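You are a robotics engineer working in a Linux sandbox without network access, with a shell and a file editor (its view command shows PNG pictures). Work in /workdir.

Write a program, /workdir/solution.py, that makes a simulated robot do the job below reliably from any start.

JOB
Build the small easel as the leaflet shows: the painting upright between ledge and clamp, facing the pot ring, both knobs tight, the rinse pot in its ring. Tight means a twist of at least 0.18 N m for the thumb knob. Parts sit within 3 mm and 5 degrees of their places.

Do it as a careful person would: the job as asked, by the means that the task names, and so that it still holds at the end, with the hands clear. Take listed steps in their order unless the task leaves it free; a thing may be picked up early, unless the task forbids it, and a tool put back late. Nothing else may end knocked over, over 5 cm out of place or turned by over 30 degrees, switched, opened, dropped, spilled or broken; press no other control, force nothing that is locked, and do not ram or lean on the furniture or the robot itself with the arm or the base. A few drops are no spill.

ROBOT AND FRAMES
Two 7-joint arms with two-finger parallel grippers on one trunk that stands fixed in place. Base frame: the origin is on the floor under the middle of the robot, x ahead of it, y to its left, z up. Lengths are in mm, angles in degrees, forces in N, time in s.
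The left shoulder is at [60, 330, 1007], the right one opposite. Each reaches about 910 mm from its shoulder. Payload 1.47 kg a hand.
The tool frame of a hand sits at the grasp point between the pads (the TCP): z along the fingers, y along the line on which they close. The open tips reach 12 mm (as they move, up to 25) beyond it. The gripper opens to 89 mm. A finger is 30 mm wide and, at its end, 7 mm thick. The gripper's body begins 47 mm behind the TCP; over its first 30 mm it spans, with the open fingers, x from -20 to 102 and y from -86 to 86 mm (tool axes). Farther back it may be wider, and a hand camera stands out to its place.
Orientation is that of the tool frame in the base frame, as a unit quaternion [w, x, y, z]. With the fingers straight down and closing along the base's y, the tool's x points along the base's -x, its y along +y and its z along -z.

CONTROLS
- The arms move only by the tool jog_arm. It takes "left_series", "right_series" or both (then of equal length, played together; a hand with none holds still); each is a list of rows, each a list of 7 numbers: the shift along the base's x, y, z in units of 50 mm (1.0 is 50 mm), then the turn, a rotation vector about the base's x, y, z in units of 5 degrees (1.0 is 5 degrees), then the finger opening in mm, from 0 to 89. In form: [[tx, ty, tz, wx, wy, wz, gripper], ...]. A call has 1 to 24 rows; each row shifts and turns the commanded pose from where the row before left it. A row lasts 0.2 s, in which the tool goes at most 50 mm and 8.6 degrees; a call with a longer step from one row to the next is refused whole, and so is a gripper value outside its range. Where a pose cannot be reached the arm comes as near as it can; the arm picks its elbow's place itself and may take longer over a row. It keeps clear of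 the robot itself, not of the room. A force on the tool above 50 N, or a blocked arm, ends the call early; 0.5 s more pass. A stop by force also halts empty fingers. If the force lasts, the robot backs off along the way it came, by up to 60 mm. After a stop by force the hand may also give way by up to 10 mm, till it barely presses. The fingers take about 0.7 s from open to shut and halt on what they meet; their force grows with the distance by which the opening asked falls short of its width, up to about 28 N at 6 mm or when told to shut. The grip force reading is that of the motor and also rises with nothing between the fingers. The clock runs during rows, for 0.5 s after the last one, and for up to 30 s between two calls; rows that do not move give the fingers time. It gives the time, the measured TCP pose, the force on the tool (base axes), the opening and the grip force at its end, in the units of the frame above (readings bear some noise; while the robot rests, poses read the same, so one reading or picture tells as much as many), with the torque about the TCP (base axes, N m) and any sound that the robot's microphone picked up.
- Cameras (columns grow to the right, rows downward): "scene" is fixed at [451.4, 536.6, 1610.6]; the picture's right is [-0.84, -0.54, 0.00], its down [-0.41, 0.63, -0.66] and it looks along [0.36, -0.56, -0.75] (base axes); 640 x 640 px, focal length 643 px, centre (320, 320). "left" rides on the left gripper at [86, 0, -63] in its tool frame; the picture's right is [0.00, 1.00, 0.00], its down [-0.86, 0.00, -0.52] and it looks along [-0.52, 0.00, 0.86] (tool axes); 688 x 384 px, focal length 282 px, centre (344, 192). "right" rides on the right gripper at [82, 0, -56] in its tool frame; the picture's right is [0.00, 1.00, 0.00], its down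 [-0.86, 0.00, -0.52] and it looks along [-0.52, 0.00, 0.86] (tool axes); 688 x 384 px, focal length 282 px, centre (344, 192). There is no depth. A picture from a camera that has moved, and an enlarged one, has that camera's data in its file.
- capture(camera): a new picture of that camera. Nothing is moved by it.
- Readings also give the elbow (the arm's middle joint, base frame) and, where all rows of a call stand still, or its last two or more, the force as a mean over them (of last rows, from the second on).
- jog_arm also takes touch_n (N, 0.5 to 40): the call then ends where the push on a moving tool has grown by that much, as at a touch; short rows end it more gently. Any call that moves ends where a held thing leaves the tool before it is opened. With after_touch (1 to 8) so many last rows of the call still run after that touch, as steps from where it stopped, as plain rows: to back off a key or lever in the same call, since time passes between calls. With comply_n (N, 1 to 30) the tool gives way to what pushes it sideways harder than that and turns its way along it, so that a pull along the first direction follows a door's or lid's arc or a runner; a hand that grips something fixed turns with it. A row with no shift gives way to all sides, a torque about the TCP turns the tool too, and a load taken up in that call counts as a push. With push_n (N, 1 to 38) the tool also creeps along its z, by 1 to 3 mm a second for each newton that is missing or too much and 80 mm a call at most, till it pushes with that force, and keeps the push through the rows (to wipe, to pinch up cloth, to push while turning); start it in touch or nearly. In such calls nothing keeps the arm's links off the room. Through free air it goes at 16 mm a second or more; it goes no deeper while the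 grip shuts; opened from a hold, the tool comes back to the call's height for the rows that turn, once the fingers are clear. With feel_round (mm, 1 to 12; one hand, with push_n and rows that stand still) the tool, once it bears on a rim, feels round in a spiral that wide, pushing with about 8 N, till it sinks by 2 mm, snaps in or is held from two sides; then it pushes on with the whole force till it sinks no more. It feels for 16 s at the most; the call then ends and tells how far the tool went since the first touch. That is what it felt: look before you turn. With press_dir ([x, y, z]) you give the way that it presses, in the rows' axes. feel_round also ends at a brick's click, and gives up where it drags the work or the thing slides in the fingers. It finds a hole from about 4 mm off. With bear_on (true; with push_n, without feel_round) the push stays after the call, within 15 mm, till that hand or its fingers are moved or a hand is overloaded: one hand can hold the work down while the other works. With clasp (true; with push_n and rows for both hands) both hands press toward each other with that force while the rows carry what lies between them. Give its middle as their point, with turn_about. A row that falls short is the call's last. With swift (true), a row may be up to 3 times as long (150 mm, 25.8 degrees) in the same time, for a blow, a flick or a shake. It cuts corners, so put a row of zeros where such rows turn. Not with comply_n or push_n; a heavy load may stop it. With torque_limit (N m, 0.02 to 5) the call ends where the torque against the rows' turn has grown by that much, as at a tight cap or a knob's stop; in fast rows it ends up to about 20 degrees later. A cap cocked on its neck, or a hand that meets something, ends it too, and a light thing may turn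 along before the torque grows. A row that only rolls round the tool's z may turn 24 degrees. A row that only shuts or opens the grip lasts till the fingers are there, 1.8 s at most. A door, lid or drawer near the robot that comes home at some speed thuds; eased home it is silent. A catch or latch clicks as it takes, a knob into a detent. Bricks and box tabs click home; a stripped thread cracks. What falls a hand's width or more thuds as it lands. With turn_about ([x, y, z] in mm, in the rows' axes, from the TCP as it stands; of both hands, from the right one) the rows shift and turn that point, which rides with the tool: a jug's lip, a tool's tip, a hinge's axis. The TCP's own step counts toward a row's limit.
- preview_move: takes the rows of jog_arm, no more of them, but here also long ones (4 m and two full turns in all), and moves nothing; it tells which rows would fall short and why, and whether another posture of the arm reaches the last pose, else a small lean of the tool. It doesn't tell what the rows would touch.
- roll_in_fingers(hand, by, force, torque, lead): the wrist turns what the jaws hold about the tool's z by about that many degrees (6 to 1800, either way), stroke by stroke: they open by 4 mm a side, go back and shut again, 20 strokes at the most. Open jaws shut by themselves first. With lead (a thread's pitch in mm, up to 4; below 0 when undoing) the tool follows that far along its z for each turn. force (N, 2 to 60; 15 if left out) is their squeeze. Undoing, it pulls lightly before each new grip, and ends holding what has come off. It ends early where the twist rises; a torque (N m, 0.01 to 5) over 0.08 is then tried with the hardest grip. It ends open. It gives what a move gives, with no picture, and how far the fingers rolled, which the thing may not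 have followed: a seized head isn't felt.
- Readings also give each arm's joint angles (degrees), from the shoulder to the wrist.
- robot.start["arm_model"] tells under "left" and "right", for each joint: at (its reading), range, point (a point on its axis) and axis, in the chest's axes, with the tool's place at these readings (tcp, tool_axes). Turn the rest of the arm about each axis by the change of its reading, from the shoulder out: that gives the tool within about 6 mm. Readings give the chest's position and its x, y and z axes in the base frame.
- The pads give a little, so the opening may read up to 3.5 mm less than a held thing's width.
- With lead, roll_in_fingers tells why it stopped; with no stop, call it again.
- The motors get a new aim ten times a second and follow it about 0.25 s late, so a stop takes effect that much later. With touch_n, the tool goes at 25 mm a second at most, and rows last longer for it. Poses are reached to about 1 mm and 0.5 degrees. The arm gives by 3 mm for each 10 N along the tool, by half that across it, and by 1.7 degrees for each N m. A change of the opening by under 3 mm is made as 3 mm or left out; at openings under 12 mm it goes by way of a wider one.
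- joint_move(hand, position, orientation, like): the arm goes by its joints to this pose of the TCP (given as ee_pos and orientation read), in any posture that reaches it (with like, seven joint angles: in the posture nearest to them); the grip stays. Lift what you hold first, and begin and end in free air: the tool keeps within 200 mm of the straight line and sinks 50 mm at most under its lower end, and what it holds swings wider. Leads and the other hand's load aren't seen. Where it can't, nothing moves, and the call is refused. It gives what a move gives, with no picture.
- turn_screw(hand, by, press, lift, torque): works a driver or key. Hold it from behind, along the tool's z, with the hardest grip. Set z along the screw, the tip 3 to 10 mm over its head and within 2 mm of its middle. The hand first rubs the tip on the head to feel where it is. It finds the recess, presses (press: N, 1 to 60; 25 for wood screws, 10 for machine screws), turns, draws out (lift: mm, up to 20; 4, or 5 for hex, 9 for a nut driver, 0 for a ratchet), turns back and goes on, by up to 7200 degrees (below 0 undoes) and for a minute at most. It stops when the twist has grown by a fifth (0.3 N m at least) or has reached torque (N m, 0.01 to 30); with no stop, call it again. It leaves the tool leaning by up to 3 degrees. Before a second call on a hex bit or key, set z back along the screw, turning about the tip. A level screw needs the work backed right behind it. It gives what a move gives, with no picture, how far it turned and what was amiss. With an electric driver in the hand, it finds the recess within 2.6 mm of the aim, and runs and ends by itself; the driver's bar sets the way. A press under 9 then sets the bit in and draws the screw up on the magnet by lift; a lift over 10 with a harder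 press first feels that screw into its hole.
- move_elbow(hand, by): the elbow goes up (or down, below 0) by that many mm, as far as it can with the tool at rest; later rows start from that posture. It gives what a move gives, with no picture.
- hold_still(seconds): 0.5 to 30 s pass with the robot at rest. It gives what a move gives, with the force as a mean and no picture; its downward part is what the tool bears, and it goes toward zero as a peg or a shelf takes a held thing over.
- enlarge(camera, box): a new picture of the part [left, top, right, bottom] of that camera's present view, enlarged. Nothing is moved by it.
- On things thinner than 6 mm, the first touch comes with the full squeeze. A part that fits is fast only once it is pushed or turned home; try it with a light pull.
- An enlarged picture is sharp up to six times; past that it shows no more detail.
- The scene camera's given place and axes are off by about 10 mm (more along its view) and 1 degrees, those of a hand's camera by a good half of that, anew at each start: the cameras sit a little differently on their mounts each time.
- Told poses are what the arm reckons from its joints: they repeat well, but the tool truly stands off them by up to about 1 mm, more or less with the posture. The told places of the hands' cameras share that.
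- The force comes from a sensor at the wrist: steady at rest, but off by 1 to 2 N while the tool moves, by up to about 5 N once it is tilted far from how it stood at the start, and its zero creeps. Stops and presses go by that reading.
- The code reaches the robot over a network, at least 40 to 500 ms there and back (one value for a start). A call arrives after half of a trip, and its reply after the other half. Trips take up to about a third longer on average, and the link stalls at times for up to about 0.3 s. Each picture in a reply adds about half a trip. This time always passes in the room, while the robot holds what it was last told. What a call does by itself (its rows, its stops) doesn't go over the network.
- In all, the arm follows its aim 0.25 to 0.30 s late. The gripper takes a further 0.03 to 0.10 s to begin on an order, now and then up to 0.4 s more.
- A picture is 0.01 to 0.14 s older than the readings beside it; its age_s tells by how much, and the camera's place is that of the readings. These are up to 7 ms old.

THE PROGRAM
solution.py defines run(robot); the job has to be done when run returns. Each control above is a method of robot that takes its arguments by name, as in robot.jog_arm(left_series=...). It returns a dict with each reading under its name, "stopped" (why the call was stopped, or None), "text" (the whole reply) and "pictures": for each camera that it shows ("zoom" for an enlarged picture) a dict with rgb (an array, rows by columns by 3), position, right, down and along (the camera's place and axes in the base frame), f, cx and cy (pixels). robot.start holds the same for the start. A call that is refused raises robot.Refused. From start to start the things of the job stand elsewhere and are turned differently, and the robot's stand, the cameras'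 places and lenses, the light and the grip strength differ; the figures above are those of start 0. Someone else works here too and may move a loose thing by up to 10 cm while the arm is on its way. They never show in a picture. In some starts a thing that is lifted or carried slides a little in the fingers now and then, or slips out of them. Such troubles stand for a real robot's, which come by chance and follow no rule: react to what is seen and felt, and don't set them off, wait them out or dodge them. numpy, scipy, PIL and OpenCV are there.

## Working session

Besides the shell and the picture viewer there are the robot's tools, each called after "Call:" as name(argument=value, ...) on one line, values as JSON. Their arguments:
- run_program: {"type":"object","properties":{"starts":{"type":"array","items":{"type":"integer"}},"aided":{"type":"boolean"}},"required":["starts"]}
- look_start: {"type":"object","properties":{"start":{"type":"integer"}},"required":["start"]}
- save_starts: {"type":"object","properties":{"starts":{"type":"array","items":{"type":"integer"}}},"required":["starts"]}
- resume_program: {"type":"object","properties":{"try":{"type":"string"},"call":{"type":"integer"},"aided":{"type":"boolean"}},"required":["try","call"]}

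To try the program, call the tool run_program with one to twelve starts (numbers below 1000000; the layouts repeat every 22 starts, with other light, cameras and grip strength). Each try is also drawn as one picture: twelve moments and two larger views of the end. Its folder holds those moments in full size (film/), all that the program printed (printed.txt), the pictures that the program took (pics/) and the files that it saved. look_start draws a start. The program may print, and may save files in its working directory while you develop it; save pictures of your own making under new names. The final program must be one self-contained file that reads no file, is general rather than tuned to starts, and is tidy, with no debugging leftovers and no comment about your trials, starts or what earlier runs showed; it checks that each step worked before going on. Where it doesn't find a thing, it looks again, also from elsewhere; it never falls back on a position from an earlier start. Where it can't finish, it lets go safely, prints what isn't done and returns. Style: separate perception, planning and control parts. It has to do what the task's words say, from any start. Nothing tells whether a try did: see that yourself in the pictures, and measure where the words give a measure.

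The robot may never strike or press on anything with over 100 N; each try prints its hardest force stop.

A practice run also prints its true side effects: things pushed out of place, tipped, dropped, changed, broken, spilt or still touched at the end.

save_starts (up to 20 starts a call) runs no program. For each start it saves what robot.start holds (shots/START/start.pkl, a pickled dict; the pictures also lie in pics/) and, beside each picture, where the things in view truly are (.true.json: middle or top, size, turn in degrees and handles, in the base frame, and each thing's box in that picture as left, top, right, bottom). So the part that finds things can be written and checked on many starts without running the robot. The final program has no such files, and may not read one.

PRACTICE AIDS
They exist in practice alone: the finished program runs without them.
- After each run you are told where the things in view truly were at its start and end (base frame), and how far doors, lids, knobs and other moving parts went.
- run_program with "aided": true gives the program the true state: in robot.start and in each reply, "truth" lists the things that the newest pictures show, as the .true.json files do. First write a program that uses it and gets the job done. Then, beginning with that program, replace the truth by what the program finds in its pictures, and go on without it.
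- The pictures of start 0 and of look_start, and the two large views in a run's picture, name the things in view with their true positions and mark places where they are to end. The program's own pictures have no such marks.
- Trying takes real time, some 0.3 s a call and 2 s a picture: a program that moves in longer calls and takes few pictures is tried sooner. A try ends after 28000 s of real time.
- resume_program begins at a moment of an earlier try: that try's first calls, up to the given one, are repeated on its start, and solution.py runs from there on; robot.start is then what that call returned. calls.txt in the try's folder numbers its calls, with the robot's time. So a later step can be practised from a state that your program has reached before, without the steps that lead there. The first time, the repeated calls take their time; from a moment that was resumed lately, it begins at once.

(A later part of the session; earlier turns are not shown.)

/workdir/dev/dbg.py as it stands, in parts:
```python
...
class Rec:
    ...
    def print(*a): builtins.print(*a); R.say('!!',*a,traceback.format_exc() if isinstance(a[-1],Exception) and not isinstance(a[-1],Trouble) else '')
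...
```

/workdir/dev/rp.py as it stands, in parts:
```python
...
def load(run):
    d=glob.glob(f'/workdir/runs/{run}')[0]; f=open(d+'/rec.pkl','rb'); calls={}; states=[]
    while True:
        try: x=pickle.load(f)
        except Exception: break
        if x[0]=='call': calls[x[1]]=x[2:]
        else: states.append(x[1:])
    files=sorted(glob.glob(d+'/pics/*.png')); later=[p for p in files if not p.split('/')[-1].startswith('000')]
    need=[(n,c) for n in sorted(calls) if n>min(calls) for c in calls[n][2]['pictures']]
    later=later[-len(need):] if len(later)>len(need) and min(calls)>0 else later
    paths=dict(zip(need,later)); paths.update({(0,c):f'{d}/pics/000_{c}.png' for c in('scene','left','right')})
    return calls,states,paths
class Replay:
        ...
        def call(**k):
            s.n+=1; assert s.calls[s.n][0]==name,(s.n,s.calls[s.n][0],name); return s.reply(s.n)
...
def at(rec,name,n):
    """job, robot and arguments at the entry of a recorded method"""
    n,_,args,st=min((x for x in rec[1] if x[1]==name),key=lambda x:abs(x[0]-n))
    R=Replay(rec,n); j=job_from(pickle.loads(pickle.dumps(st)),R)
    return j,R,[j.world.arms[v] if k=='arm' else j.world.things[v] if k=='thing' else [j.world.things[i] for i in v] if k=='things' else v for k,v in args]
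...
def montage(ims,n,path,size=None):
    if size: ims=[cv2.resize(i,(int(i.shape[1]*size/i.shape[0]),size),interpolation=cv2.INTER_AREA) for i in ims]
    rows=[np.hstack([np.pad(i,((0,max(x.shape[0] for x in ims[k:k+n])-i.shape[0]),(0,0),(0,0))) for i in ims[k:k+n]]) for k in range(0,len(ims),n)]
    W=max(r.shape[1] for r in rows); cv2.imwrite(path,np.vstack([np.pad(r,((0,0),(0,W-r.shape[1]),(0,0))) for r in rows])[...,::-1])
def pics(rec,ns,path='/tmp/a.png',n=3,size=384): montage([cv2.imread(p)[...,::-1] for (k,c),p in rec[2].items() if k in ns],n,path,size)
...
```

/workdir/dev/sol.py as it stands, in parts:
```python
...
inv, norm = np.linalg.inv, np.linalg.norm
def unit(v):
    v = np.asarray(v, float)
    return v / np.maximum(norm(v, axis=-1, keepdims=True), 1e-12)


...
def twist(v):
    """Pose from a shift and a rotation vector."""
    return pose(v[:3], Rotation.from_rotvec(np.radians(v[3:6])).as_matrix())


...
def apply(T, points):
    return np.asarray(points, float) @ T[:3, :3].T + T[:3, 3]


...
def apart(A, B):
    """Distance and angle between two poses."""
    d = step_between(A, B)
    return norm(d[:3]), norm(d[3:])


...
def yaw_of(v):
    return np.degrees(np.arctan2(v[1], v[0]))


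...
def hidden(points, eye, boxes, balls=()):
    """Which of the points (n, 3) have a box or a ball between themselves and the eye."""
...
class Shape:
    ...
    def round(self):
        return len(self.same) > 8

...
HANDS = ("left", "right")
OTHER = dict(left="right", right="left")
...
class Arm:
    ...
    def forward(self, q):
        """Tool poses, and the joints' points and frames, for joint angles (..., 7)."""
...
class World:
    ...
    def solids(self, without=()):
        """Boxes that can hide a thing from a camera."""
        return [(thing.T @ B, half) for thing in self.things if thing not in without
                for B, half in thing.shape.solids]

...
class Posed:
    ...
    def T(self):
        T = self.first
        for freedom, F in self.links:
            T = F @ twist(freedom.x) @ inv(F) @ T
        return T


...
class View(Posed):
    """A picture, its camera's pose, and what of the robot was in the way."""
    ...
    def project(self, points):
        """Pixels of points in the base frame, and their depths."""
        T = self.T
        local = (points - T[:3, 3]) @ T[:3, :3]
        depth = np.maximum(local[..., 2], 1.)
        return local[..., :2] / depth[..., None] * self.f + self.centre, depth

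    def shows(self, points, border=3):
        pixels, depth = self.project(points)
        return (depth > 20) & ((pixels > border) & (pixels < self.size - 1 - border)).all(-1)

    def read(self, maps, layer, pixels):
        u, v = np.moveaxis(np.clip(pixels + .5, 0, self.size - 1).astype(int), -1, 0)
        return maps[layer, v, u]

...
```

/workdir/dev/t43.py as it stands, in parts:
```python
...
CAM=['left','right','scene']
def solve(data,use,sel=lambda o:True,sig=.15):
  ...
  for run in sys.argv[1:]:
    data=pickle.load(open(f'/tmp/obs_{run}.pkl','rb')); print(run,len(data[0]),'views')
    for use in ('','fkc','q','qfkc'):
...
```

```bash
cd /workdir/runs/029_start73; grep -E "^(#|!!|==|END|  REF)" log.txt | cut -c1-220 | head -120; ls
```

```text
== find_missing call 28 t=40
# find_missing [] cpu 0.0
# survey edge 482.0 left [-1.8 -2.2 -4.3 -0.3  0.4  0. ] right [-1.1 -2.1 -2.7 -0.2  0.1  0.5] scene [  4.5 -10.8  18.2   0.5   0.5   0.9]
#    base [665.9 -98.3 768.9]
#    leaflet [996.5  98.9 871.2]
#    clamp [ 587.4 -346.8  749.9]
#    ledge [738.3 159.8 750.2]
#    painting [ 866.  -421.6  812.7]
#    stand [ 867.5 -422.8  759.9]
#    rail [ 604.1 -471.6  746.7]
#    mast [652.3  76.5 748. ]
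#    pot [783.7 290.6 765.1]
#    mast [ 668.8 -276.   747.9]
#    spacer [526.8 130.9 753.2]
#    knob [579.5 145.5 749. ]
#    spacer [525.8 215.9 752.9]
#    knob [719.2 325.7 749. ] cpu 103.7
== place_base call 28 t=40
# before_pick base [665.7 -98.3 768.9] cpu 1.2
# between_fingers True bas:0.95/167 cpu 0.0
# lower height 0.3 lateral [-0.3 -0.2] cpu 0.0
# place_base True base [605.3 -91.7 768.8] cpu 3.9
== mount mast 0 call 43 t=92
# next_move left [652.3  76.5 748. ] cost 2.3 table False hook None toolz [-0.0, -0.0, -1.0] -> [0.91, 0.42, -0.0] cpu 1.2
# find_stud mast [652.4  75.9 747.8] cpu 0.1
# before_pick mast [652.4  75.9 747.8] cpu 1.2
# between_fingers True mas:0.98/38 cpu 0.0
# find_stud mast [632.  -20.5 950.2] cpu 0.1
# before_placing mast [632.  -20.5 950.2] | mas:0.16/47 cpu 0.8
# lower height -0.2 lateral [ 0.8 -0.8] cpu 0.0
# work_down -0.21351535789808374 cpu 0.0
# after_placing True mast [638.1 -31.5 888.7] | bas:0.93/425 mas:0.92/273 | 0  cpu 0.2
== mount mast 1 call 70 t=126
# next_move right [ 668.8 -276.   747.9] cost 2.2 table False hook None toolz [-0.0, -0.0, -1.0] -> [-0.41, 0.89, -0.19] cpu 0.4
# find_stud mast [ 668.9 -275.8  748.1] cpu 0.1
# before_pick mast [ 668.9 -275.8  748.1] cpu 1.1
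# between_fingers True mas:0.97/50 cpu 0.0
# find_stud mast [532.1 -63.6 948.3] cpu 0.1
# before_placing mast [532.1 -63.6 948.3] | mas:0.20/47 cpu 1.0
# lower height 1.2 lateral [ 0.6 -0.7] cpu 0.0
# work_down 1.2173626253463137 cpu 0.0
# after_placing True mast [538.3 -76.9 889. ] | bas:0.96/442 mas:0.89/327 mas:0.85/271 | 0  cpu 0.2
== mount spacer 0 call 99 t=162
# next_move left [525.8 215.9 752.9] cost 1.8 table False hook None toolz [-0.23, -0.56, -0.79] -> [0.31, -0.68, -0.66] cpu 1.0
# before_pick spacer [525.5 213.4 753.1] cpu 0.9
# between_fingers True spa:0.90/34 cpu 0.0
# before_placing spacer [ 624.5    0.4 1050.2] | bas:0.79/124 mas:0.88/207 mas:0.86/158 spa:0.70/82 cpu 0.8
# before_placing spacer [ 624.1   -3.5 1052.4] | bas:0.78/126 mas:0.85/218 mas:0.84/155 spa:0.62/95 cpu 0.6
# lower height 0.2 lateral [ 0.  -0.1] cpu 0.0
# work_down 0.20790420723844819 cpu 0.0
# after_placing True spacer [643.9 -46.5 808.3] | bas:0.95/306 mas:0.92/161 mas:0.89/142 spa:0.91/214 | 0  cpu 0.2
== mount spacer 1 call 126 t=198
# next_move left [526.8 130.9 753.2] cost 1.9 table False hook None toolz [0.58, 0.2, -0.79] -> [0.62, 0.12, -0.78] cpu 0.6
# before_pick spacer [527.6 129.3 753.6] cpu 0.9
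# between_fingers True spa:1.00/34 cpu 0.0
# before_placing spacer [ 525.4  -48.5 1053.3] | bas:0.96/309 mas:0.88/257 mas:0.88/287 spa:0.89/98 spa:0.80/98 cpu 0.8
# lower height 1.6 lateral [0.1 0.9] cpu 0.0
# work_down 1.628923554386477 cpu 0.0
# after_placing True spacer [544.8 -91.8 807.6] | bas:0.93/478 mas:0.90/120 mas:0.91/161 spa:0.92/219 spa:0.91/80 | 0  cpu 0.2
== mount ledge 0 call 149 t=236
# next_move left [738.3 159.8 750.2] cost 5.4 table False hook None toolz [0.38, 0.02, -0.92] -> [0.42, 0.0, -0.91] cpu 0.5
# before_pick ledge [739.3 158.6 750.4] cpu 1.1
# between_fingers True led:0.95/152 cpu 0.0
# before_placing ledge [ 577.7  -34.7 1052. ] | bas:0.94/445 mas:0.82/221 mas:0.90/272 spa:0.94/154 spa:0.87/176 led:0.98/357 cpu 0.9
# lower height 1.0 lateral [-0.4  0.2] cpu 0.0
# work_down 1.0210888132578604 cpu 0.0
# after_placing True ledge [596.1 -72.3 832.5] | bas:0.90/412 led:0.95/379 mas:0.92/152 mas:0.77/216 spa:0.68/39 spa:0.55/33 | 0  cpu 0.3
== mount painting 0 call 173 t=271
# next_move right [ 866.  -421.6  812.7] cost 5.7 table False hook 44 toolz [0.4, -0.01, -0.92] -> [-0.03, -0.22, -0.97] cpu 4.6
# before_pick painting [ 865.5 -420.3  812.6] cpu 1.0
# between_fingers True pai:0.96/60 cpu 0.0
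# before_placing painting [602.5 -86.3 938.1] | bas:0.93/301 led:0.98/345 mas:0.92/253 mas:0.88/195 spa:0.74/53 spa:0.90/40 pai:0.92/184 cpu 0.8
# lower height 0.9 lateral [-0.6  0.7] cpu 0.0
# work_down 0.859546612882746 cpu 0.0
# after_placing True painting [592.4 -68.1 900.3] | bas:0.91/317 led:0.97/269 pai:0.87/203 mas:0.90/222 mas:0.91/203 spa:0.79/53 spa:0.89/44 | 0 pai[-0.5  1.3  0.  -0.5  0.3  0.4] cpu 0.6
== mount clamp 0 call 198 t=309
# next_move right [ 587.4 -346.8  749.9] cost 1.2 table False hook None toolz [0.0, -0.0, -1.0] -> [0.09, -0.17, -0.98] cpu 0.3
# before_pick clamp [ 587.6 -346.6  749.7] cpu 0.8
# between_fingers True cla:0.90/103 cpu 0.0
!! Trouble: the clamp slipped out of the right hand 
== recover clamp 0 call 208 t=326
# find_on_easel clamp 0 None cpu 1.2
== find_missing [ 586.7 -346.5  803.1] call 215 t=333
# find_missing [] cpu 4.5
== mount clamp 0 call 220 t=337
# next_move right [ 585.3 -349.5  750. ] cost 1.2 table False hook None toolz [-0.0, -0.0, -1.0] -> [0.09, -0.17, -0.98] cpu 0.3
# before_pick clamp [ 585.7 -349.5  749.8] cpu 0.8
# between_fingers True cla:0.94/102 cpu 0.0
# before_placing clamp [ 576.   -34.4 1045.5] | bas:0.93/184 led:0.94/199 pai:0.84/196 mas:0.90/157 mas:0.84/184 spa:0.77/22 spa:0.78/18 cla:0.96/346 cpu 0.8
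# before_placing clamp [ 574.9  -34.8 1049.6] | bas:0.91/185 led:0.95/204 pai:0.83/210 mas:0.89/172 mas:0.82/196 spa:0.76/22 spa:0.83/18 cla:0.97/333 cpu 0.9
# lower height -1.1 lateral [-0.1  0.2] cpu 0.0
# work_down -1.0542936462249708 cpu 0.0
# after_placing True clamp [582.3 -48.3 966.2] | bas:0.93/210 led:0.97/164 pai:0.93/138 mas:0.90/235 mas:0.89/171 spa:0.85/22 spa:0.83/18 cla:0.95/351 | 0 pai[-1.1  1.   0.   0.1  0.5  0.9] cla[-0.3  0.2 -0.  -2.6  0.1  
== mount rail 0 call 247 t=371
# next_move right [ 604.1 -471.6  746.7] cost 1.8 table False hook None toolz [-0.0, -0.0, -1.0] -> [0.09, -0.17, -0.98] cpu 0.3
# before_pick rail [ 604.2 -470.9  746.9] cpu 0.7
# between_fingers True rai:0.84/80 cpu 0.0
# before_placing rail [ 572.   -28.4 1045.5] | bas:0.94/284 led:0.98/222 pai:0.95/124 mas:0.89/120 mas:0.88/165 spa:0.86/21 spa:1.00/21 cla:0.97/235 rai:0.95/210 cpu 0.8
# lower height 0.4 lateral [ 0.1 -0. ] cpu 0.0
# work_down 0.39369396179918964 cpu 0.0
# after_placing True rail [ 575.8  -35.3 1001.8] | bas:0.90/226 led:0.97/149 pai:0.90/81 rai:0.95/283 mas:0.83/103 mas:0.79/101 spa:0.86/21 spa:1.00/21 cla:0.95/277 | 0 pai[-0.1  1.1  0.  -0.4  0.6 -0.1] cla[-0.   0.3  0
# inspect [] | bas:0.94/283 led:0.96/277 pai:0.90/168 rai:0.97/321 mas:0.81/130 mas:0.78/133 spa:0.81/41 spa:0.65/55 cla:0.95/352 | pai[-0.2  1.5  0.  -0.5  0.7 -0.1] cla[-0.3  0.2  0.3 -3.5  0.3  0.2]
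#    painting [591.6 -69.2 899.7] clamp [581.7 -49.4 965.9] cpu 1.0
# nudge ((0, -7, 100), array([0., 1., 0.]), (25, 40, 55), 2.5, 2.5) cpu 0.3
# nudge ((0, -31.7, 20), array([ 0.,  1., -1.]), (0,), 3, 4) cpu 0.2
# inspect [] | bas:0.91/205 led:0.96/306 pai:0.79/181 rai:0.97/322 mas:0.89/121 mas:0.82/134 spa:0.61/58 spa:0.69/58 cla:0.93/352 | pai[-0.7  1.5  0.  -0.4  0.7  0.1] cla[-0.5  0.4  0.3 -1.5  0.3  0.1]
#    painting [591.  -68.3 899.8] clamp [581.3 -48.  966. ] cpu 1.0
== mount knob 0 call 297 t=438
# next_move left [579.5 145.5 749. ] cost 1.6 table False hook None toolz [0.0, 0.0, -1.0] -> [0.09, -0.17, -0.98] cpu 1.2
# before_pick knob [578.8 144.7 749. ] cpu 0.6
# between_fingers True kno:0.47/52 cpu 0.0
# before_placing knob [ 621.8   -4.  1047.3] | bas:0.85/245 led:0.93/151 pai:0.96/116 rai:0.92/234 mas:0.76/92 mas:0.86/70 spa:0.80/21 spa:1.00/21 cla:0.91/253 kno:0.59/78 cpu 0.8
# lower height 9.7 lateral [ 0.3 -0.4] cpu 0.0
# lower height 6.8 lateral [0.7 0.8] cpu 0.0
# feel_for_stud True cpu 0.0
# start_thread True cpu 0.0
# tighten True cpu 0.1
# after_placing True knob [ 627.1   -8.6 1017.3] | bas:0.89/186 led:0.92/144 pai:0.80/57 rai:0.93/242 mas:0.75/38 mas:0.66/80 spa:0.85/21 kno:0.72/146 spa:1.00/21 cla:0.95/206 | 0 pai[-2.5  0.5  0.1 -0.1  0.7 -0.3] cla[ 
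  REFUSED joint_move [ 71.6  27.3   7.4  92.4 -73.9  90.1  80. ] [ 406.4 -157.7 1031.1] it found no way there; nothing moved
  REFUSED joint_move [ 71.6  27.3   7.4  92.4 -73.9  90.1  80. ] [ 406.4 -157.7 1031.1] it found no way there; nothing moved
calls.txt
film
film.png
log.txt
pics
printed.txt
rec.pkl
solution.py
```

```bash
cd /workdir/dev; export OMP_NUM_THREADS=1 OPENBLAS_NUM_THREADS=1; (nohup python3 t42.py 029_start65 029_start68 029_start69 029_start72 029_start73 025_start51 025_start53 025_start54 025_start57 025_start60 025_start61 025_start62 024_start46 024_start52 024_start55 024_start58 > /tmp/t42.log 2>&1 &) ; cat > t44.py <<'E'
import rp,sys
from rp import *
rec=load('029_start73')
ns=[n for (n,c) in rec[2] if n<=28]
print([(n,c) for (n,c) in rec[2] if n<=28 or 173<=n<=198])
pics(rec,[n for (n,c) in rec[2] if n<=28 and (c!='left')],'/tmp/a.png',3,384)
pics(rec,[n for (n,c) in rec[2] if 173<=n<=198],'/tmp/b.png',3,384)
E
python3 t44.py
```

```text
[(3, 'scene'), (5, 'right'), (9, 'left'), (11, 'left'), (13, 'left'), (15, 'left'), (18, 'right'), (21, 'right'), (24, 'right'), (26, 'right'), (28, 'left'), (173, 'zoom'), (180, 'right'), (181, 'scene'), (183, 'right'), (188, 'right'), (189, 'zoom'), (190, 'zoom'), (196, 'right'), (197, 'zoom'), (198, 'zoom'), (0, 'scene'), (0, 'left'), (0, 'right')]
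```

View /tmp/a.png

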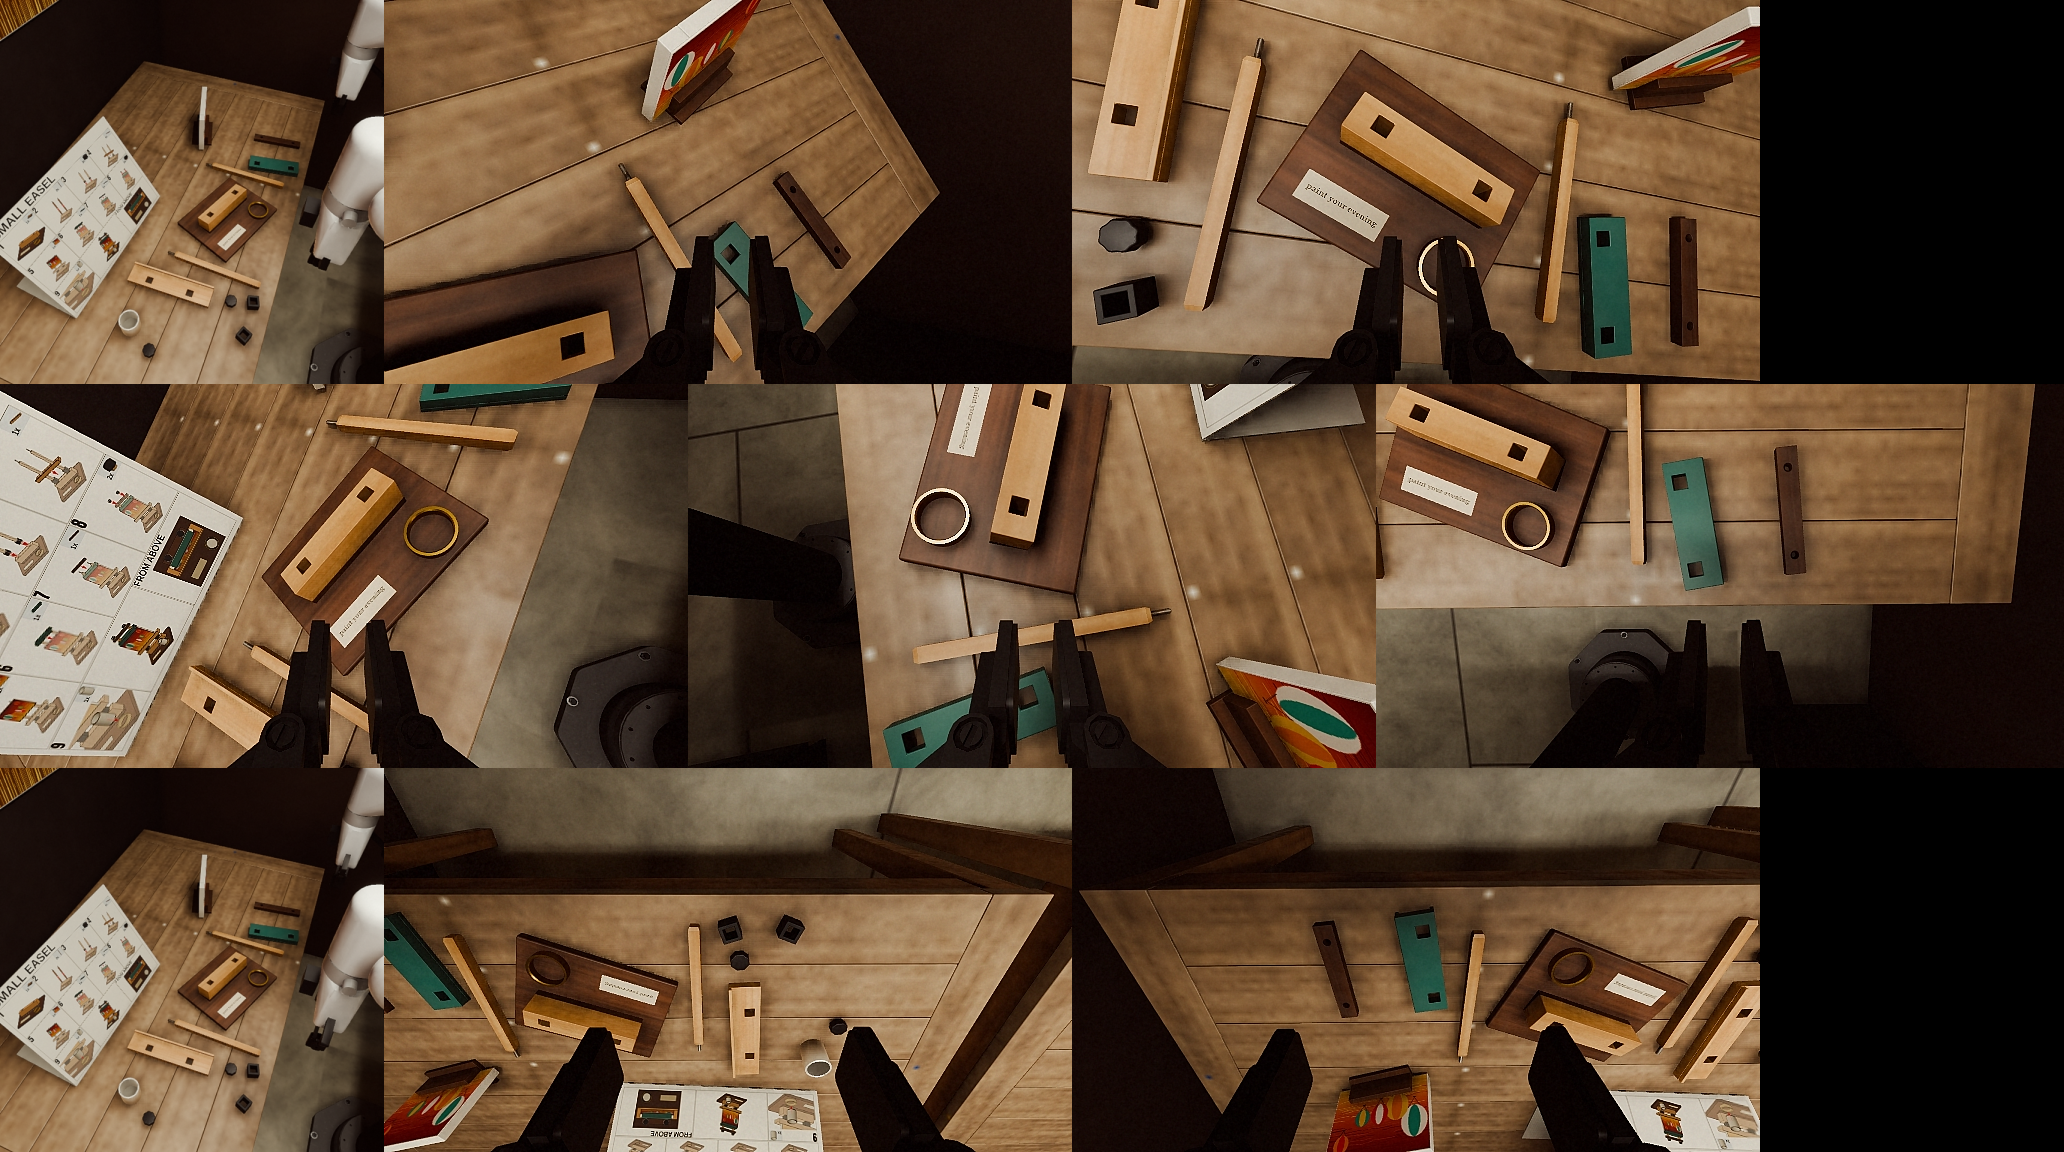

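View /tmp/b.png

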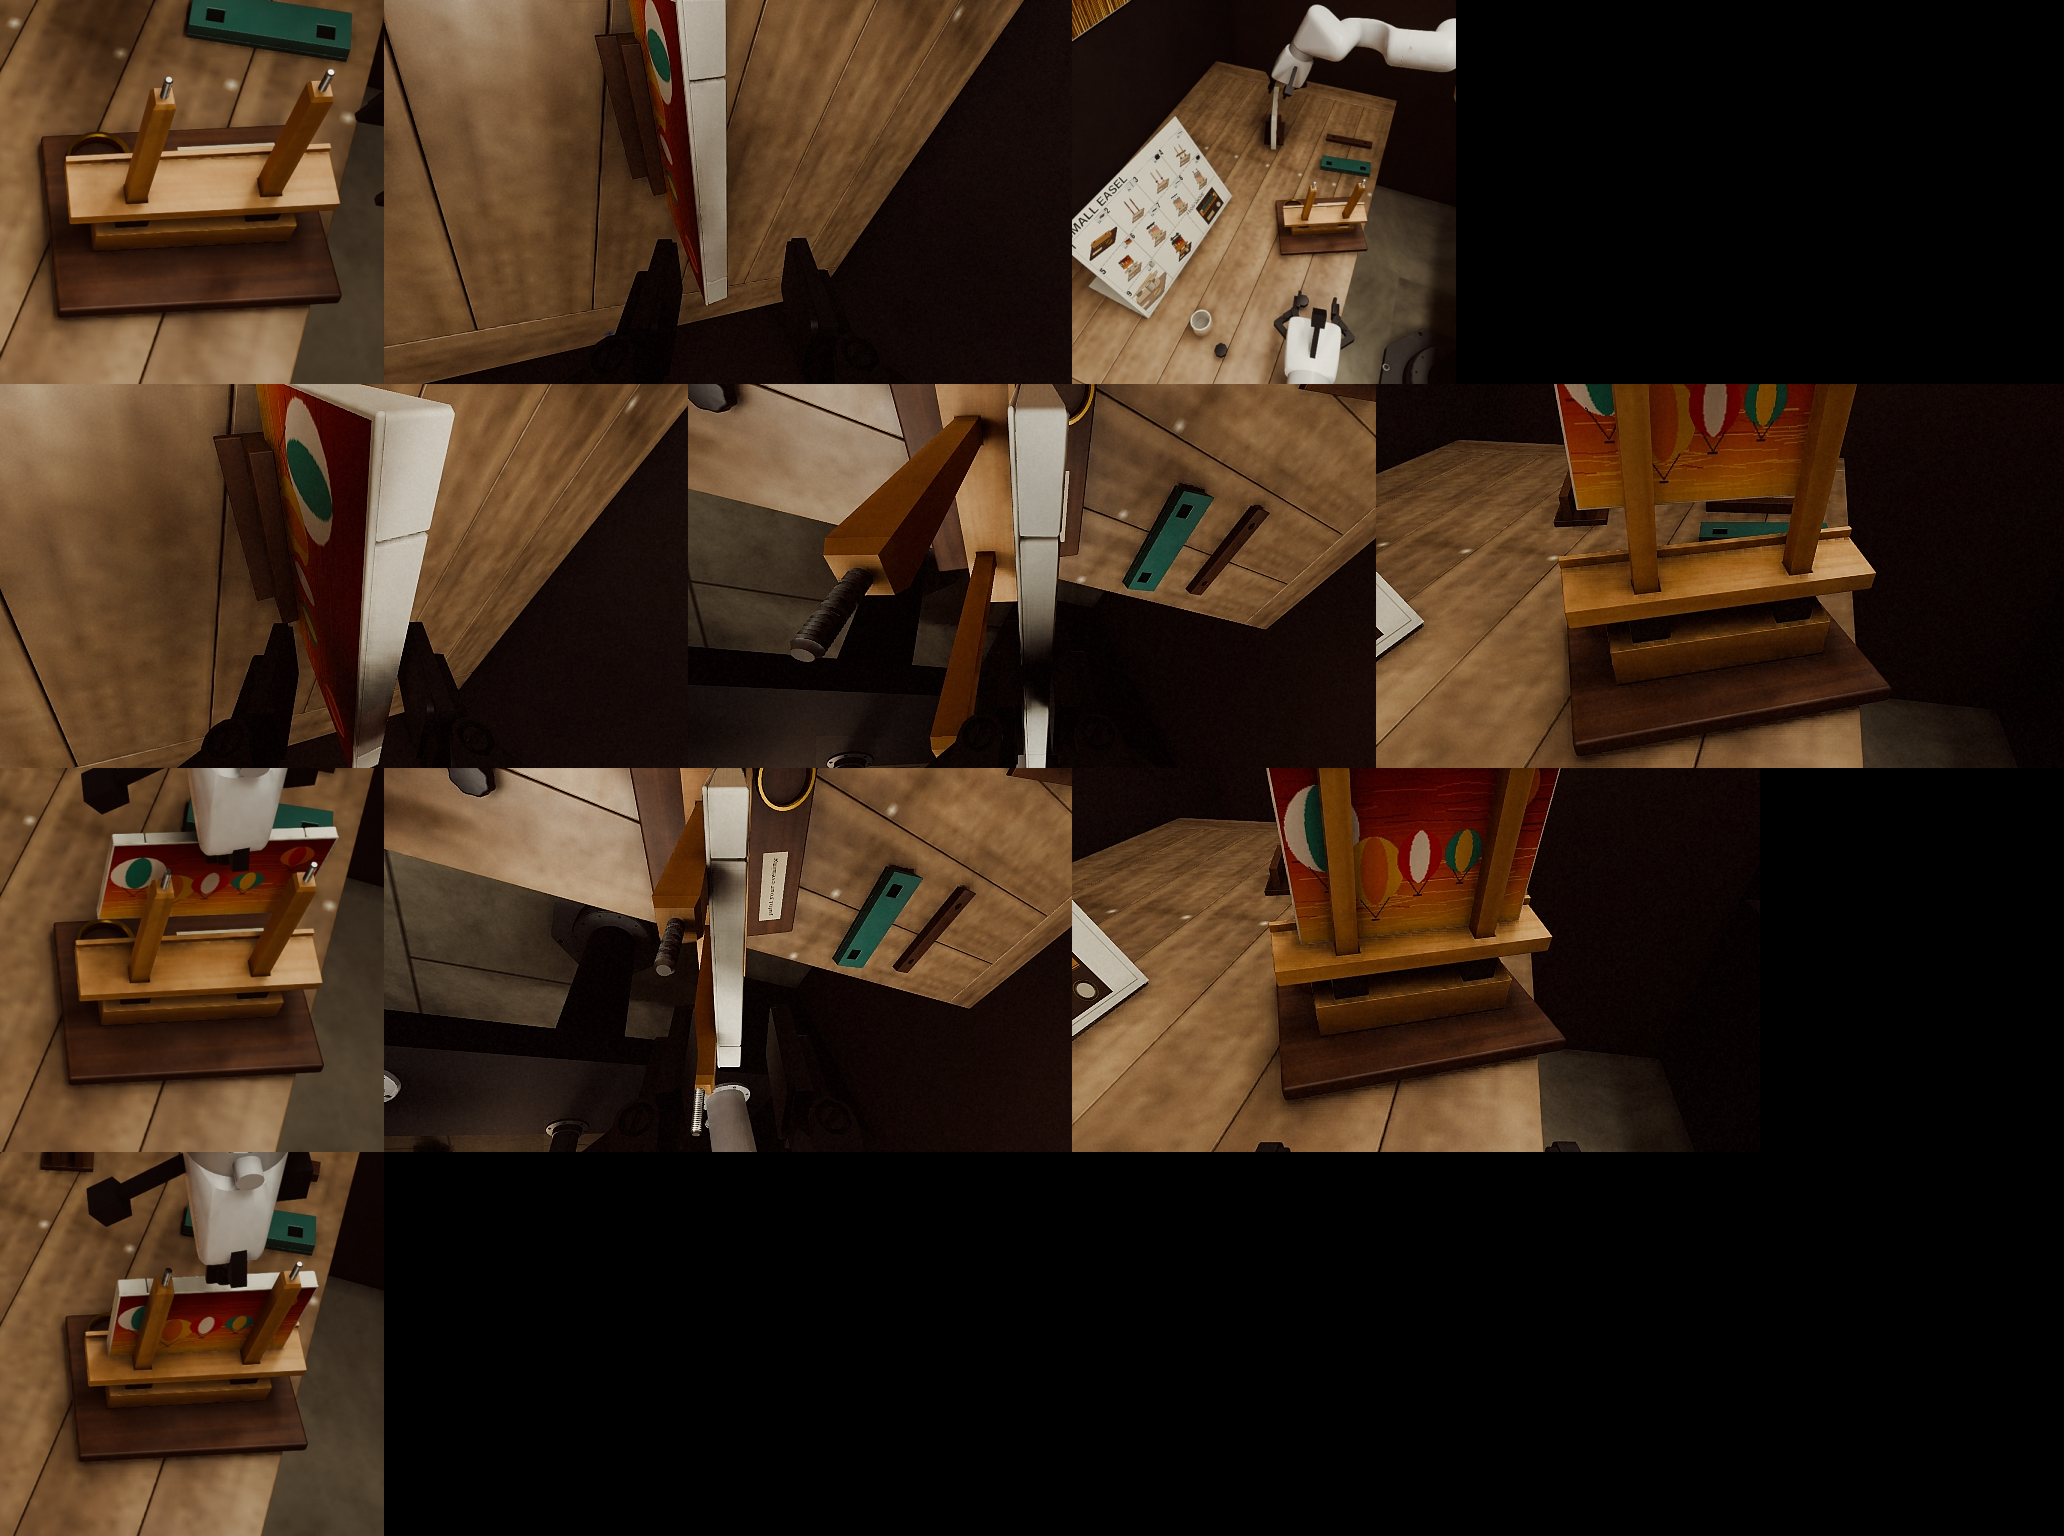

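```bash
cd /workdir/dev; export OMP_NUM_THREADS=1 OPENBLAS_NUM_THREADS=1; cat > t45.py <<'E'
# face patches of the painting in recorded views (survey, pick, place)
import rp,sys,os
from rp import *
out=[]
for d in sorted(glob.glob('/workdir/runs/02[1-59]_start*')):
    run=os.path.basename(d)
    if not os.path.exists(d+'/rec.pkl'): continue
    try: rec=load(run)
    except Exception as e: continue
    states=sorted(rec[1],key=lambda x:x[0])
    for i,(n,name,args,st) in enumerate(states[:-1]):
        if name not in('before_pick','before_placing','after_placing'): continue
        try: j,R,a=at(rec,name,n)
        except Exception as e: continue
        t=a[1] if name!='before_placing' else a[0].held
        if t is None or t.kind!='painting': continue
        nxt=[x for x in states[i+1:] if x[0]>n]
        if not nxt: continue
        Tn=[T for k,T,p in nxt[0][3]['things'] if k=='painting']
        if name=='before_pick' and Tn and apart(Tn[0],t.T)[0]<150: t.T=Tn[0] if apart(Tn[0],t.T)[0]>12 and nxt[0][1]!='between_fingers' else t.T
        views=[]
        while R.n+1 in rec[0] and rec[0][R.n+1][0] in('capture','enlarge') and len(views)<3:
            nm,k,_=rec[0][R.n+1]; r=j.control.call(nm,**k); views.append(View(list(r['pictures'].values())[0],k['camera'],j.world))
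        scr=j.world.solids(without=[t])
        for v in views:
            side=np.sign(apply(inv(t.T),v.T[:3,3])[1]); x,z=np.meshgrid(np.arange(-88,89,4.),np.arange(128,0,-4.))
            P=apply(t.T,np.c_[x.ravel(),np.full(x.size,side*8.5),z.ravel()]); e=v.T[:3,3]
            ok=v.shows(P)&~hidden(P,e,v.boxes+scr,v.balls); px=v.project(P)[0]
            rgb=v.read(cv2.GaussianBlur(v.rgb,(0,0),1.2)[None],0,px)
            out.append(dict(run=run,name=name,n=n,cam=v.camera,side=side,cos=(unit(e-P)@t.T[:3,1]*side).reshape(x.shape),ok=ok.reshape(x.shape),rgb=rgb.reshape(x.shape+(3,)),table=v.table_colour))
pickle.dump(out,open('/tmp/faces.pkl','wb')); print(len(out))
ims=[]
for o in out:
    if o['ok'].mean()>.15 and o['cos'].mean()>.12:
        im=cv2.resize((np.clip(o['rgb']*1.6,0,255)*o['ok'][...,None]+(~o['ok'])[...,None]*np.array([0,0,90])).astype(np.uint8),None,fx=2.4,fy=2.4,interpolation=cv2.INTER_NEAREST)
        cv2.putText(im,'%s %s'%(o['run'][9:],'F' if o['side']<0 else 'B'),(2,70),0,.4,(255,255,255)); ims.append(np.pad(im,((1,1),(1,1),(0,0))))
print(len(ims)); montage(ims,15,'/tmp/a.png')
E
time python3 t45.py; cat /tmp/t42.log; ls /tmp/obs*
```

```text
229
148
/tmp/obs_029_start65.pkl
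/tmp/obs_029_start66.pkl
/tmp/obs_029_start67.pkl
/tmp/obs_029_start68.pkl
/tmp/obs_029_start69.pkl
/tmp/obs_029_start72.pkl
/tmp/obs_029_start73.pkl
real	0m11.230s
user	0m8.672s
sys	0m0.452s
```

View /tmp/a.png

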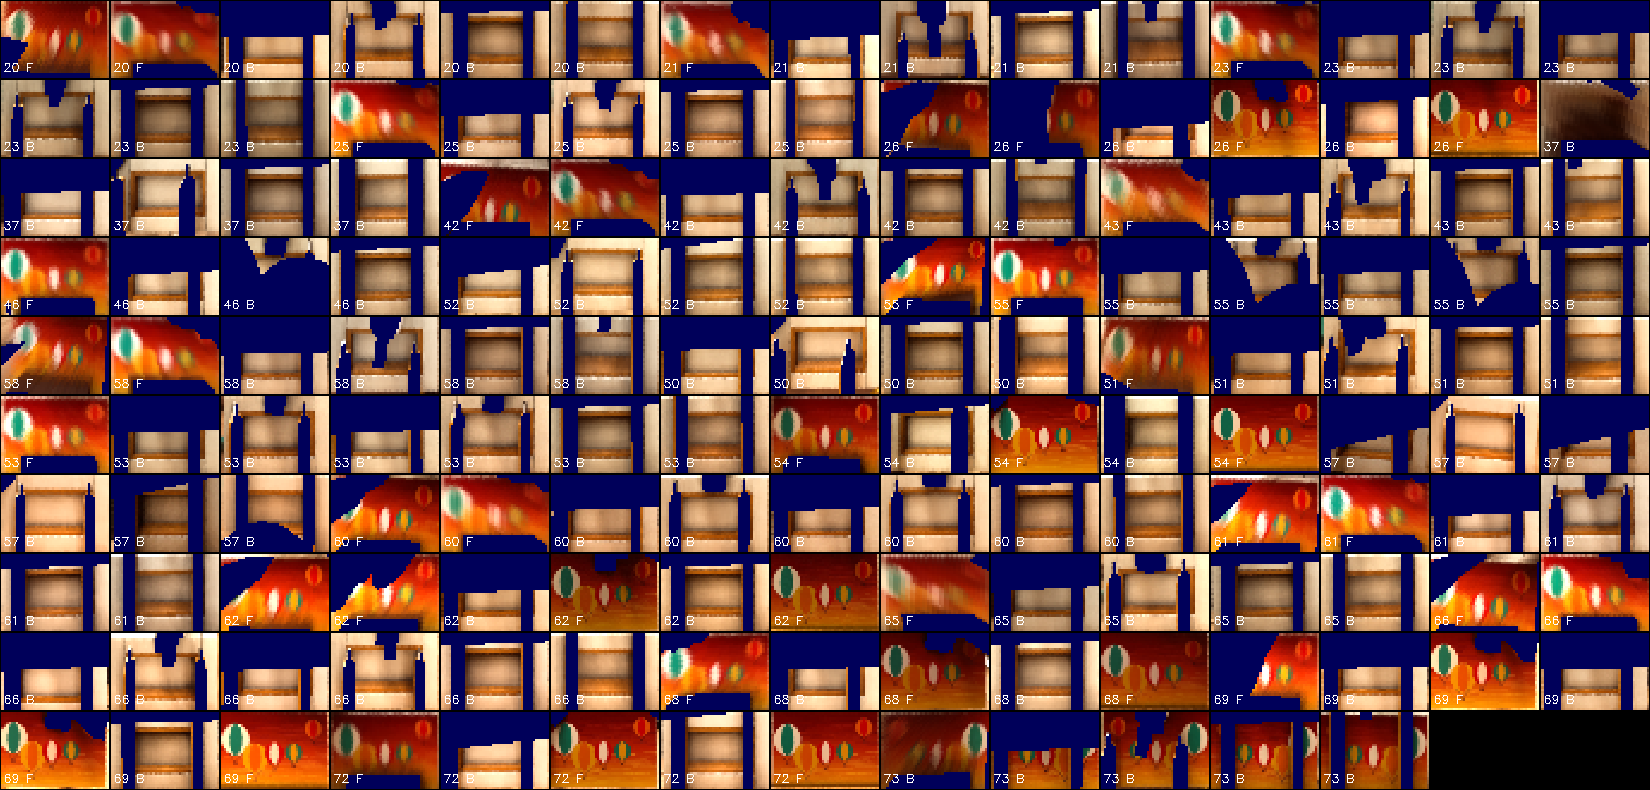

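```bash
cd /workdir/dev; cat > t46.py <<'E'
import pickle,numpy as np
np.set_printoptions(precision=2,suppress=True,linewidth=200)
out=pickle.load(open('/tmp/faces.pkl','rb'))
F={True:[],False:[]}
for o in out:
    ok=o['ok']&(o['cos']>.15); ok[-9:]=False; ok[:2]=False; ok[:,:2]=False; ok[:,-2:]=False
    if ok.sum()<60: continue
    front=(o['side']<0)!=(o['run']=='029_start73')
    c=o['rgb'][ok]; t=o['table']
    l=np.log(c/t+.03)
    F[front].append((np.median(l[:,0]-l[:,1]),np.median(l[:,0]-l[:,2]),np.median(1-c.min(1)/np.maximum(c.max(1),1)),np.median(np.log((c[:,0]+3)/(c[:,1]+3))),np.median(c[:,0]),ok.sum(),int(o['run'][9:]),o['n']))
for k,v in F.items():
    v=np.array(v); print('front' if k else 'back',len(v)); print(np.percentile(v[:,:5],[0,5,25,50,75,95,100],axis=0))
    i=np.argsort(v[:,0]); print(v[i[:4]] if k else v[i[-4:]])
E
python3 t46.py
cat > t47.py <<'E'
import rp,sys
from rp import *
rec=load('029_start73')
for n,name,args,st in rec[1]:
    for k,T,p in st['things']:
        if k=='painting' and (n<50 or 170<n<190): print(n,name,T[:3,3],yaw_of(T[:,0]))
E
python3 t47.py
```

```text
front 48
[[  0.65   1.65   0.91   0.85  51.74]
 [  0.7    1.84   0.93   0.91  67.27]
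 [  0.82   2.16   0.96   1.11  82.93]
 [  1.02   2.27   0.98   1.29 100.54]
 [  1.27   2.38   0.98   1.51 113.44]
 [  1.47   2.57   0.99   1.8  133.99]
 [  1.63   2.82   0.99   1.92 156.77]]
[[  0.65   1.66   0.91   0.87 108.03 810.    43.   178.  ]
 [  0.67   1.65   0.93   0.97  98.22 846.    65.   183.  ]
 [  0.7    1.89   0.95   1.02 117.17 837.    60.   180.  ]
 [  0.7    2.68   0.98   0.88 120.97 693.    55.   188.  ]]
back 101
[[ -0.1   -0.31   0.32   0.17  49.82]
 [ -0.06  -0.15   0.38   0.2   85.51]
 [ -0.03  -0.07   0.42   0.23  99.68]
 [ -0.    -0.03   0.46   0.26 111.39]
 [  0.03   0.04   0.49   0.29 125.44]
 [  0.07   0.16   0.54   0.34 138.19]
 [  0.32   0.65   0.71   0.55 155.12]]
[[  0.09   0.2    0.55   0.33 101.4  586.    51.   226.  ]
 [  0.1    0.23   0.55   0.33 111.85 567.    62.   202.  ]
 [  0.11   0.21   0.62   0.4   72.88 484.    57.   235.  ]
 [  0.32   0.65   0.71   0.55  49.82 820.    37.   181.  ]]
28 find_missing [ 866.2 -421.7  747.7] 107.74141962291172
28 place_base [ 866.2 -421.7  747.7] 107.74141962291172
30 before_pick [ 866.2 -421.7  747.7] 107.74141962291172
33 between_fingers [ 866.2 -421.7  747.7] 107.74141962291172
43 mount [ 866.2 -421.7  747.7] 107.74141962291172
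47 before_pick [ 866.2 -421.7  747.7] 107.74141962291172
173 mount [ 866.2 -421.7  747.7] 107.74141962291172
179 before_pick [ 866.2 -421.7  747.7] 107.74141962291172
182 between_fingers [ 865.7 -420.4  747.6] 107.55329340261697
187 before_placing [607.  -96.8 876.9] 24.70400931260275
```

```bash
cd /workdir/dev; export OMP_NUM_THREADS=1 OPENBLAS_NUM_THREADS=1; cat > t48.py <<'E'
# do the survey views alone give the joint offsets?  compare left-vs-right disagreement at the recorded working postures
import sys
from t43 import *
def disagreement(run,data,sols):
    rec=load(run); arms=data[3]; rows=[]
    for n,name,args,st in rec[1]:
        if name!='before_placing': continue
        h=args[0][1]; o=OTHER[h]; P=args[1][1]; row=[]
        for cost,rms,E,rest in sols:
            def C(hand):
                a=arms[hand]; q=st['arms'][hand]['q']; c=CAM.index(hand); F=a.forward(np.array([q+rest[0][c],q]))[0]; K=F[0]@inv(F[1]); return K@st['arms'][hand]['T'], K@st['arms'][hand]['T']@a.told_lens@twist(E[c])
            Th,Ch=C(h); To,Co=C(o); Pt=apply(inv(st['arms'][h]['T']),P)
            row.append(np.r_[apply(inv(Co)@Th,Pt),apply(inv(Ch)@Th,Pt)])
        rows.append(row)
    rows=np.array(rows); return [(np.sqrt((norm((rows[:,k]-rows[:,0])[:,:3],axis=1)**2).mean()),norm((rows[:,k]-rows[:,0])[:,:3],axis=1).max(),norm((rows[:,k]-rows[:,0])[:,3:],axis=1).max()) for k in range(1,len(sols))]
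for run in sys.argv[1:]:
    data=pickle.load(open(f'/tmp/obs_{run}.pkl','rb')); sv=lambda o:o['n']<=data[4]
    sols=[solve(data,'q'),solve(data,'',sv),solve(data,'q',sv)]
    print(run,len(data[0]),sum(map(sv,data[0])),'dq',sols[0][3][0].ravel(),'\n     survey dq',sols[2][3][0].ravel(),'\n     rms',[round(float(sols[k][1][c]),2) for k in (1,2) for c in HANDS],'err none/survey',np.array(disagreement(run,data,sols)).ravel(),flush=True)
E
time python3 t48.py 029_start67 029_start66 029_start65 029_start68 029_start69 029_start72 029_start73; ls /tmp/obs*
```

```text
029_start67 65 11 dq [ 0.22  0.26  0.11 -0.28 -0.32  0.31 -0.02 -0.04 -0.01 -0.    0.02  0.01  0.   -0.15] 
     survey dq [ 0.12  0.2   0.16 -0.29 -0.32  0.34 -0.02 -0.03  0.06 -0.02 -0.07 -0.06  0.02  0.01] 
     rms [0.8, 0.64, 0.37, 0.46] err none/survey [3.5  4.57 4.13 1.22 1.74 0.84]
029_start66 44 11 dq [ 0.04 -0.04 -0.1   0.02  0.01 -0.04 -0.05 -0.07 -0.1   0.02 -0.08  0.02 -0.04 -0.  ] 
     survey dq [ 0.14 -0.05 -0.25 -0.03  0.07 -0.04 -0.01  0.02  0.06 -0.04 -0.28 -0.09  0.03 -0.  ] 
     rms [0.5, 0.53, 0.46, 0.41] err none/survey [1.56 2.49 1.8  1.12 1.94 0.73]
029_start65 43 15 dq [ 0.07 -0.03 -0.03  0.09  0.04 -0.15 -0.03 -0.19  0.02 -0.02 -0.02  0.08 -0.    0.  ] 
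     survey dq [ 0.12 -0.03 -0.07  0.11  0.03 -0.18 -0.03 -0.26 -0.02  0.03 -0.    0.06 -0.01  0.03] 
     rms [0.49, 0.53, 0.34, 0.45] err none/survey [1.65 2.89 1.59 0.52 0.78 0.75]
029_start68 39 11 dq [-0.04  0.05  0.17 -0.05  0.06 -0.01  0.14  0.03  0.07 -0.02  0.01 -0.08 -0.03  0.01] 
     survey dq [-0.07  0.22  0.19 -0.23 -0.01  0.05  0.    0.11  0.09 -0.05 -0.02 -0.07 -0.05 -0.01] 
     rms [0.61, 0.69, 0.49, 0.51] err none/survey [2.5  3.57 1.05 1.13 1.78 1.1 ]
029_start69 46 11 dq [-0.03  0.01 -0.17 -0.07  0.   -0.01  0.12  0.05 -0.09 -0.02  0.11  0.02  0.01 -0.04] 
     survey dq [ 0.04  0.11 -0.19 -0.25 -0.01  0.01  0.02 -0.    0.04 -0.07 -0.01 -0.01  0.02 -0.03] 
     rms [0.68, 0.71, 0.35, 0.38] err none/survey [2.27 3.08 2.74 1.17 1.52 0.72]
029_start72 45 11 dq [-0.03  0.07  0.05 -0.1  -0.08  0.04 -0.03  0.04 -0.02  0.02 -0.03  0.01  0.   -0.06] 
     survey dq [-0.   -0.05  0.01 -0.   -0.09  0.   -0.01  0.09  0.03 -0.01 -0.13 -0.06  0.05 -0.01] 
     rms [0.58, 0.4, 0.55, 0.37] err none/survey [0.85 1.3  1.18 0.79 1.37 0.76]
029_start73 46 11 dq [-0.14  0.02  0.06  0.    0.01  0.04 -0.03 -0.03  0.    0.04 -0.01 -0.03  0.03  0.03] 
     survey dq [-0.1   0.26  0.03 -0.19 -0.02  0.04 -0.02  0.09  0.04 -0.06 -0.06 -0.04  0.02 -0.01] 
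     rms [0.37, 0.34, 0.32, 0.3] err none/survey [0.96 1.67 1.15 1.54 2.25 1.69]
/tmp/obs_024_start46.pkl
/tmp/obs_024_start52.pkl
/tmp/obs_024_start55.pkl
/tmp/obs_024_start58.pkl
/tmp/obs_025_start51.pkl
/tmp/obs_025_start53.pkl
/tmp/obs_025_start54.pkl
/tmp/obs_025_start57.pkl
/tmp/obs_025_start60.pkl
/tmp/obs_025_start61.pkl
/tmp/obs_025_start62.pkl
/tmp/obs_029_start65.pkl
/tmp/obs_029_start66.pkl
/tmp/obs_029_start67.pkl
/tmp/obs_029_start68.pkl
/tmp/obs_029_start69.pkl
/tmp/obs_029_start72.pkl
/tmp/obs_029_start73.pkl
real	1m55.907s
user	1m46.215s
sys	0m0.962s
```

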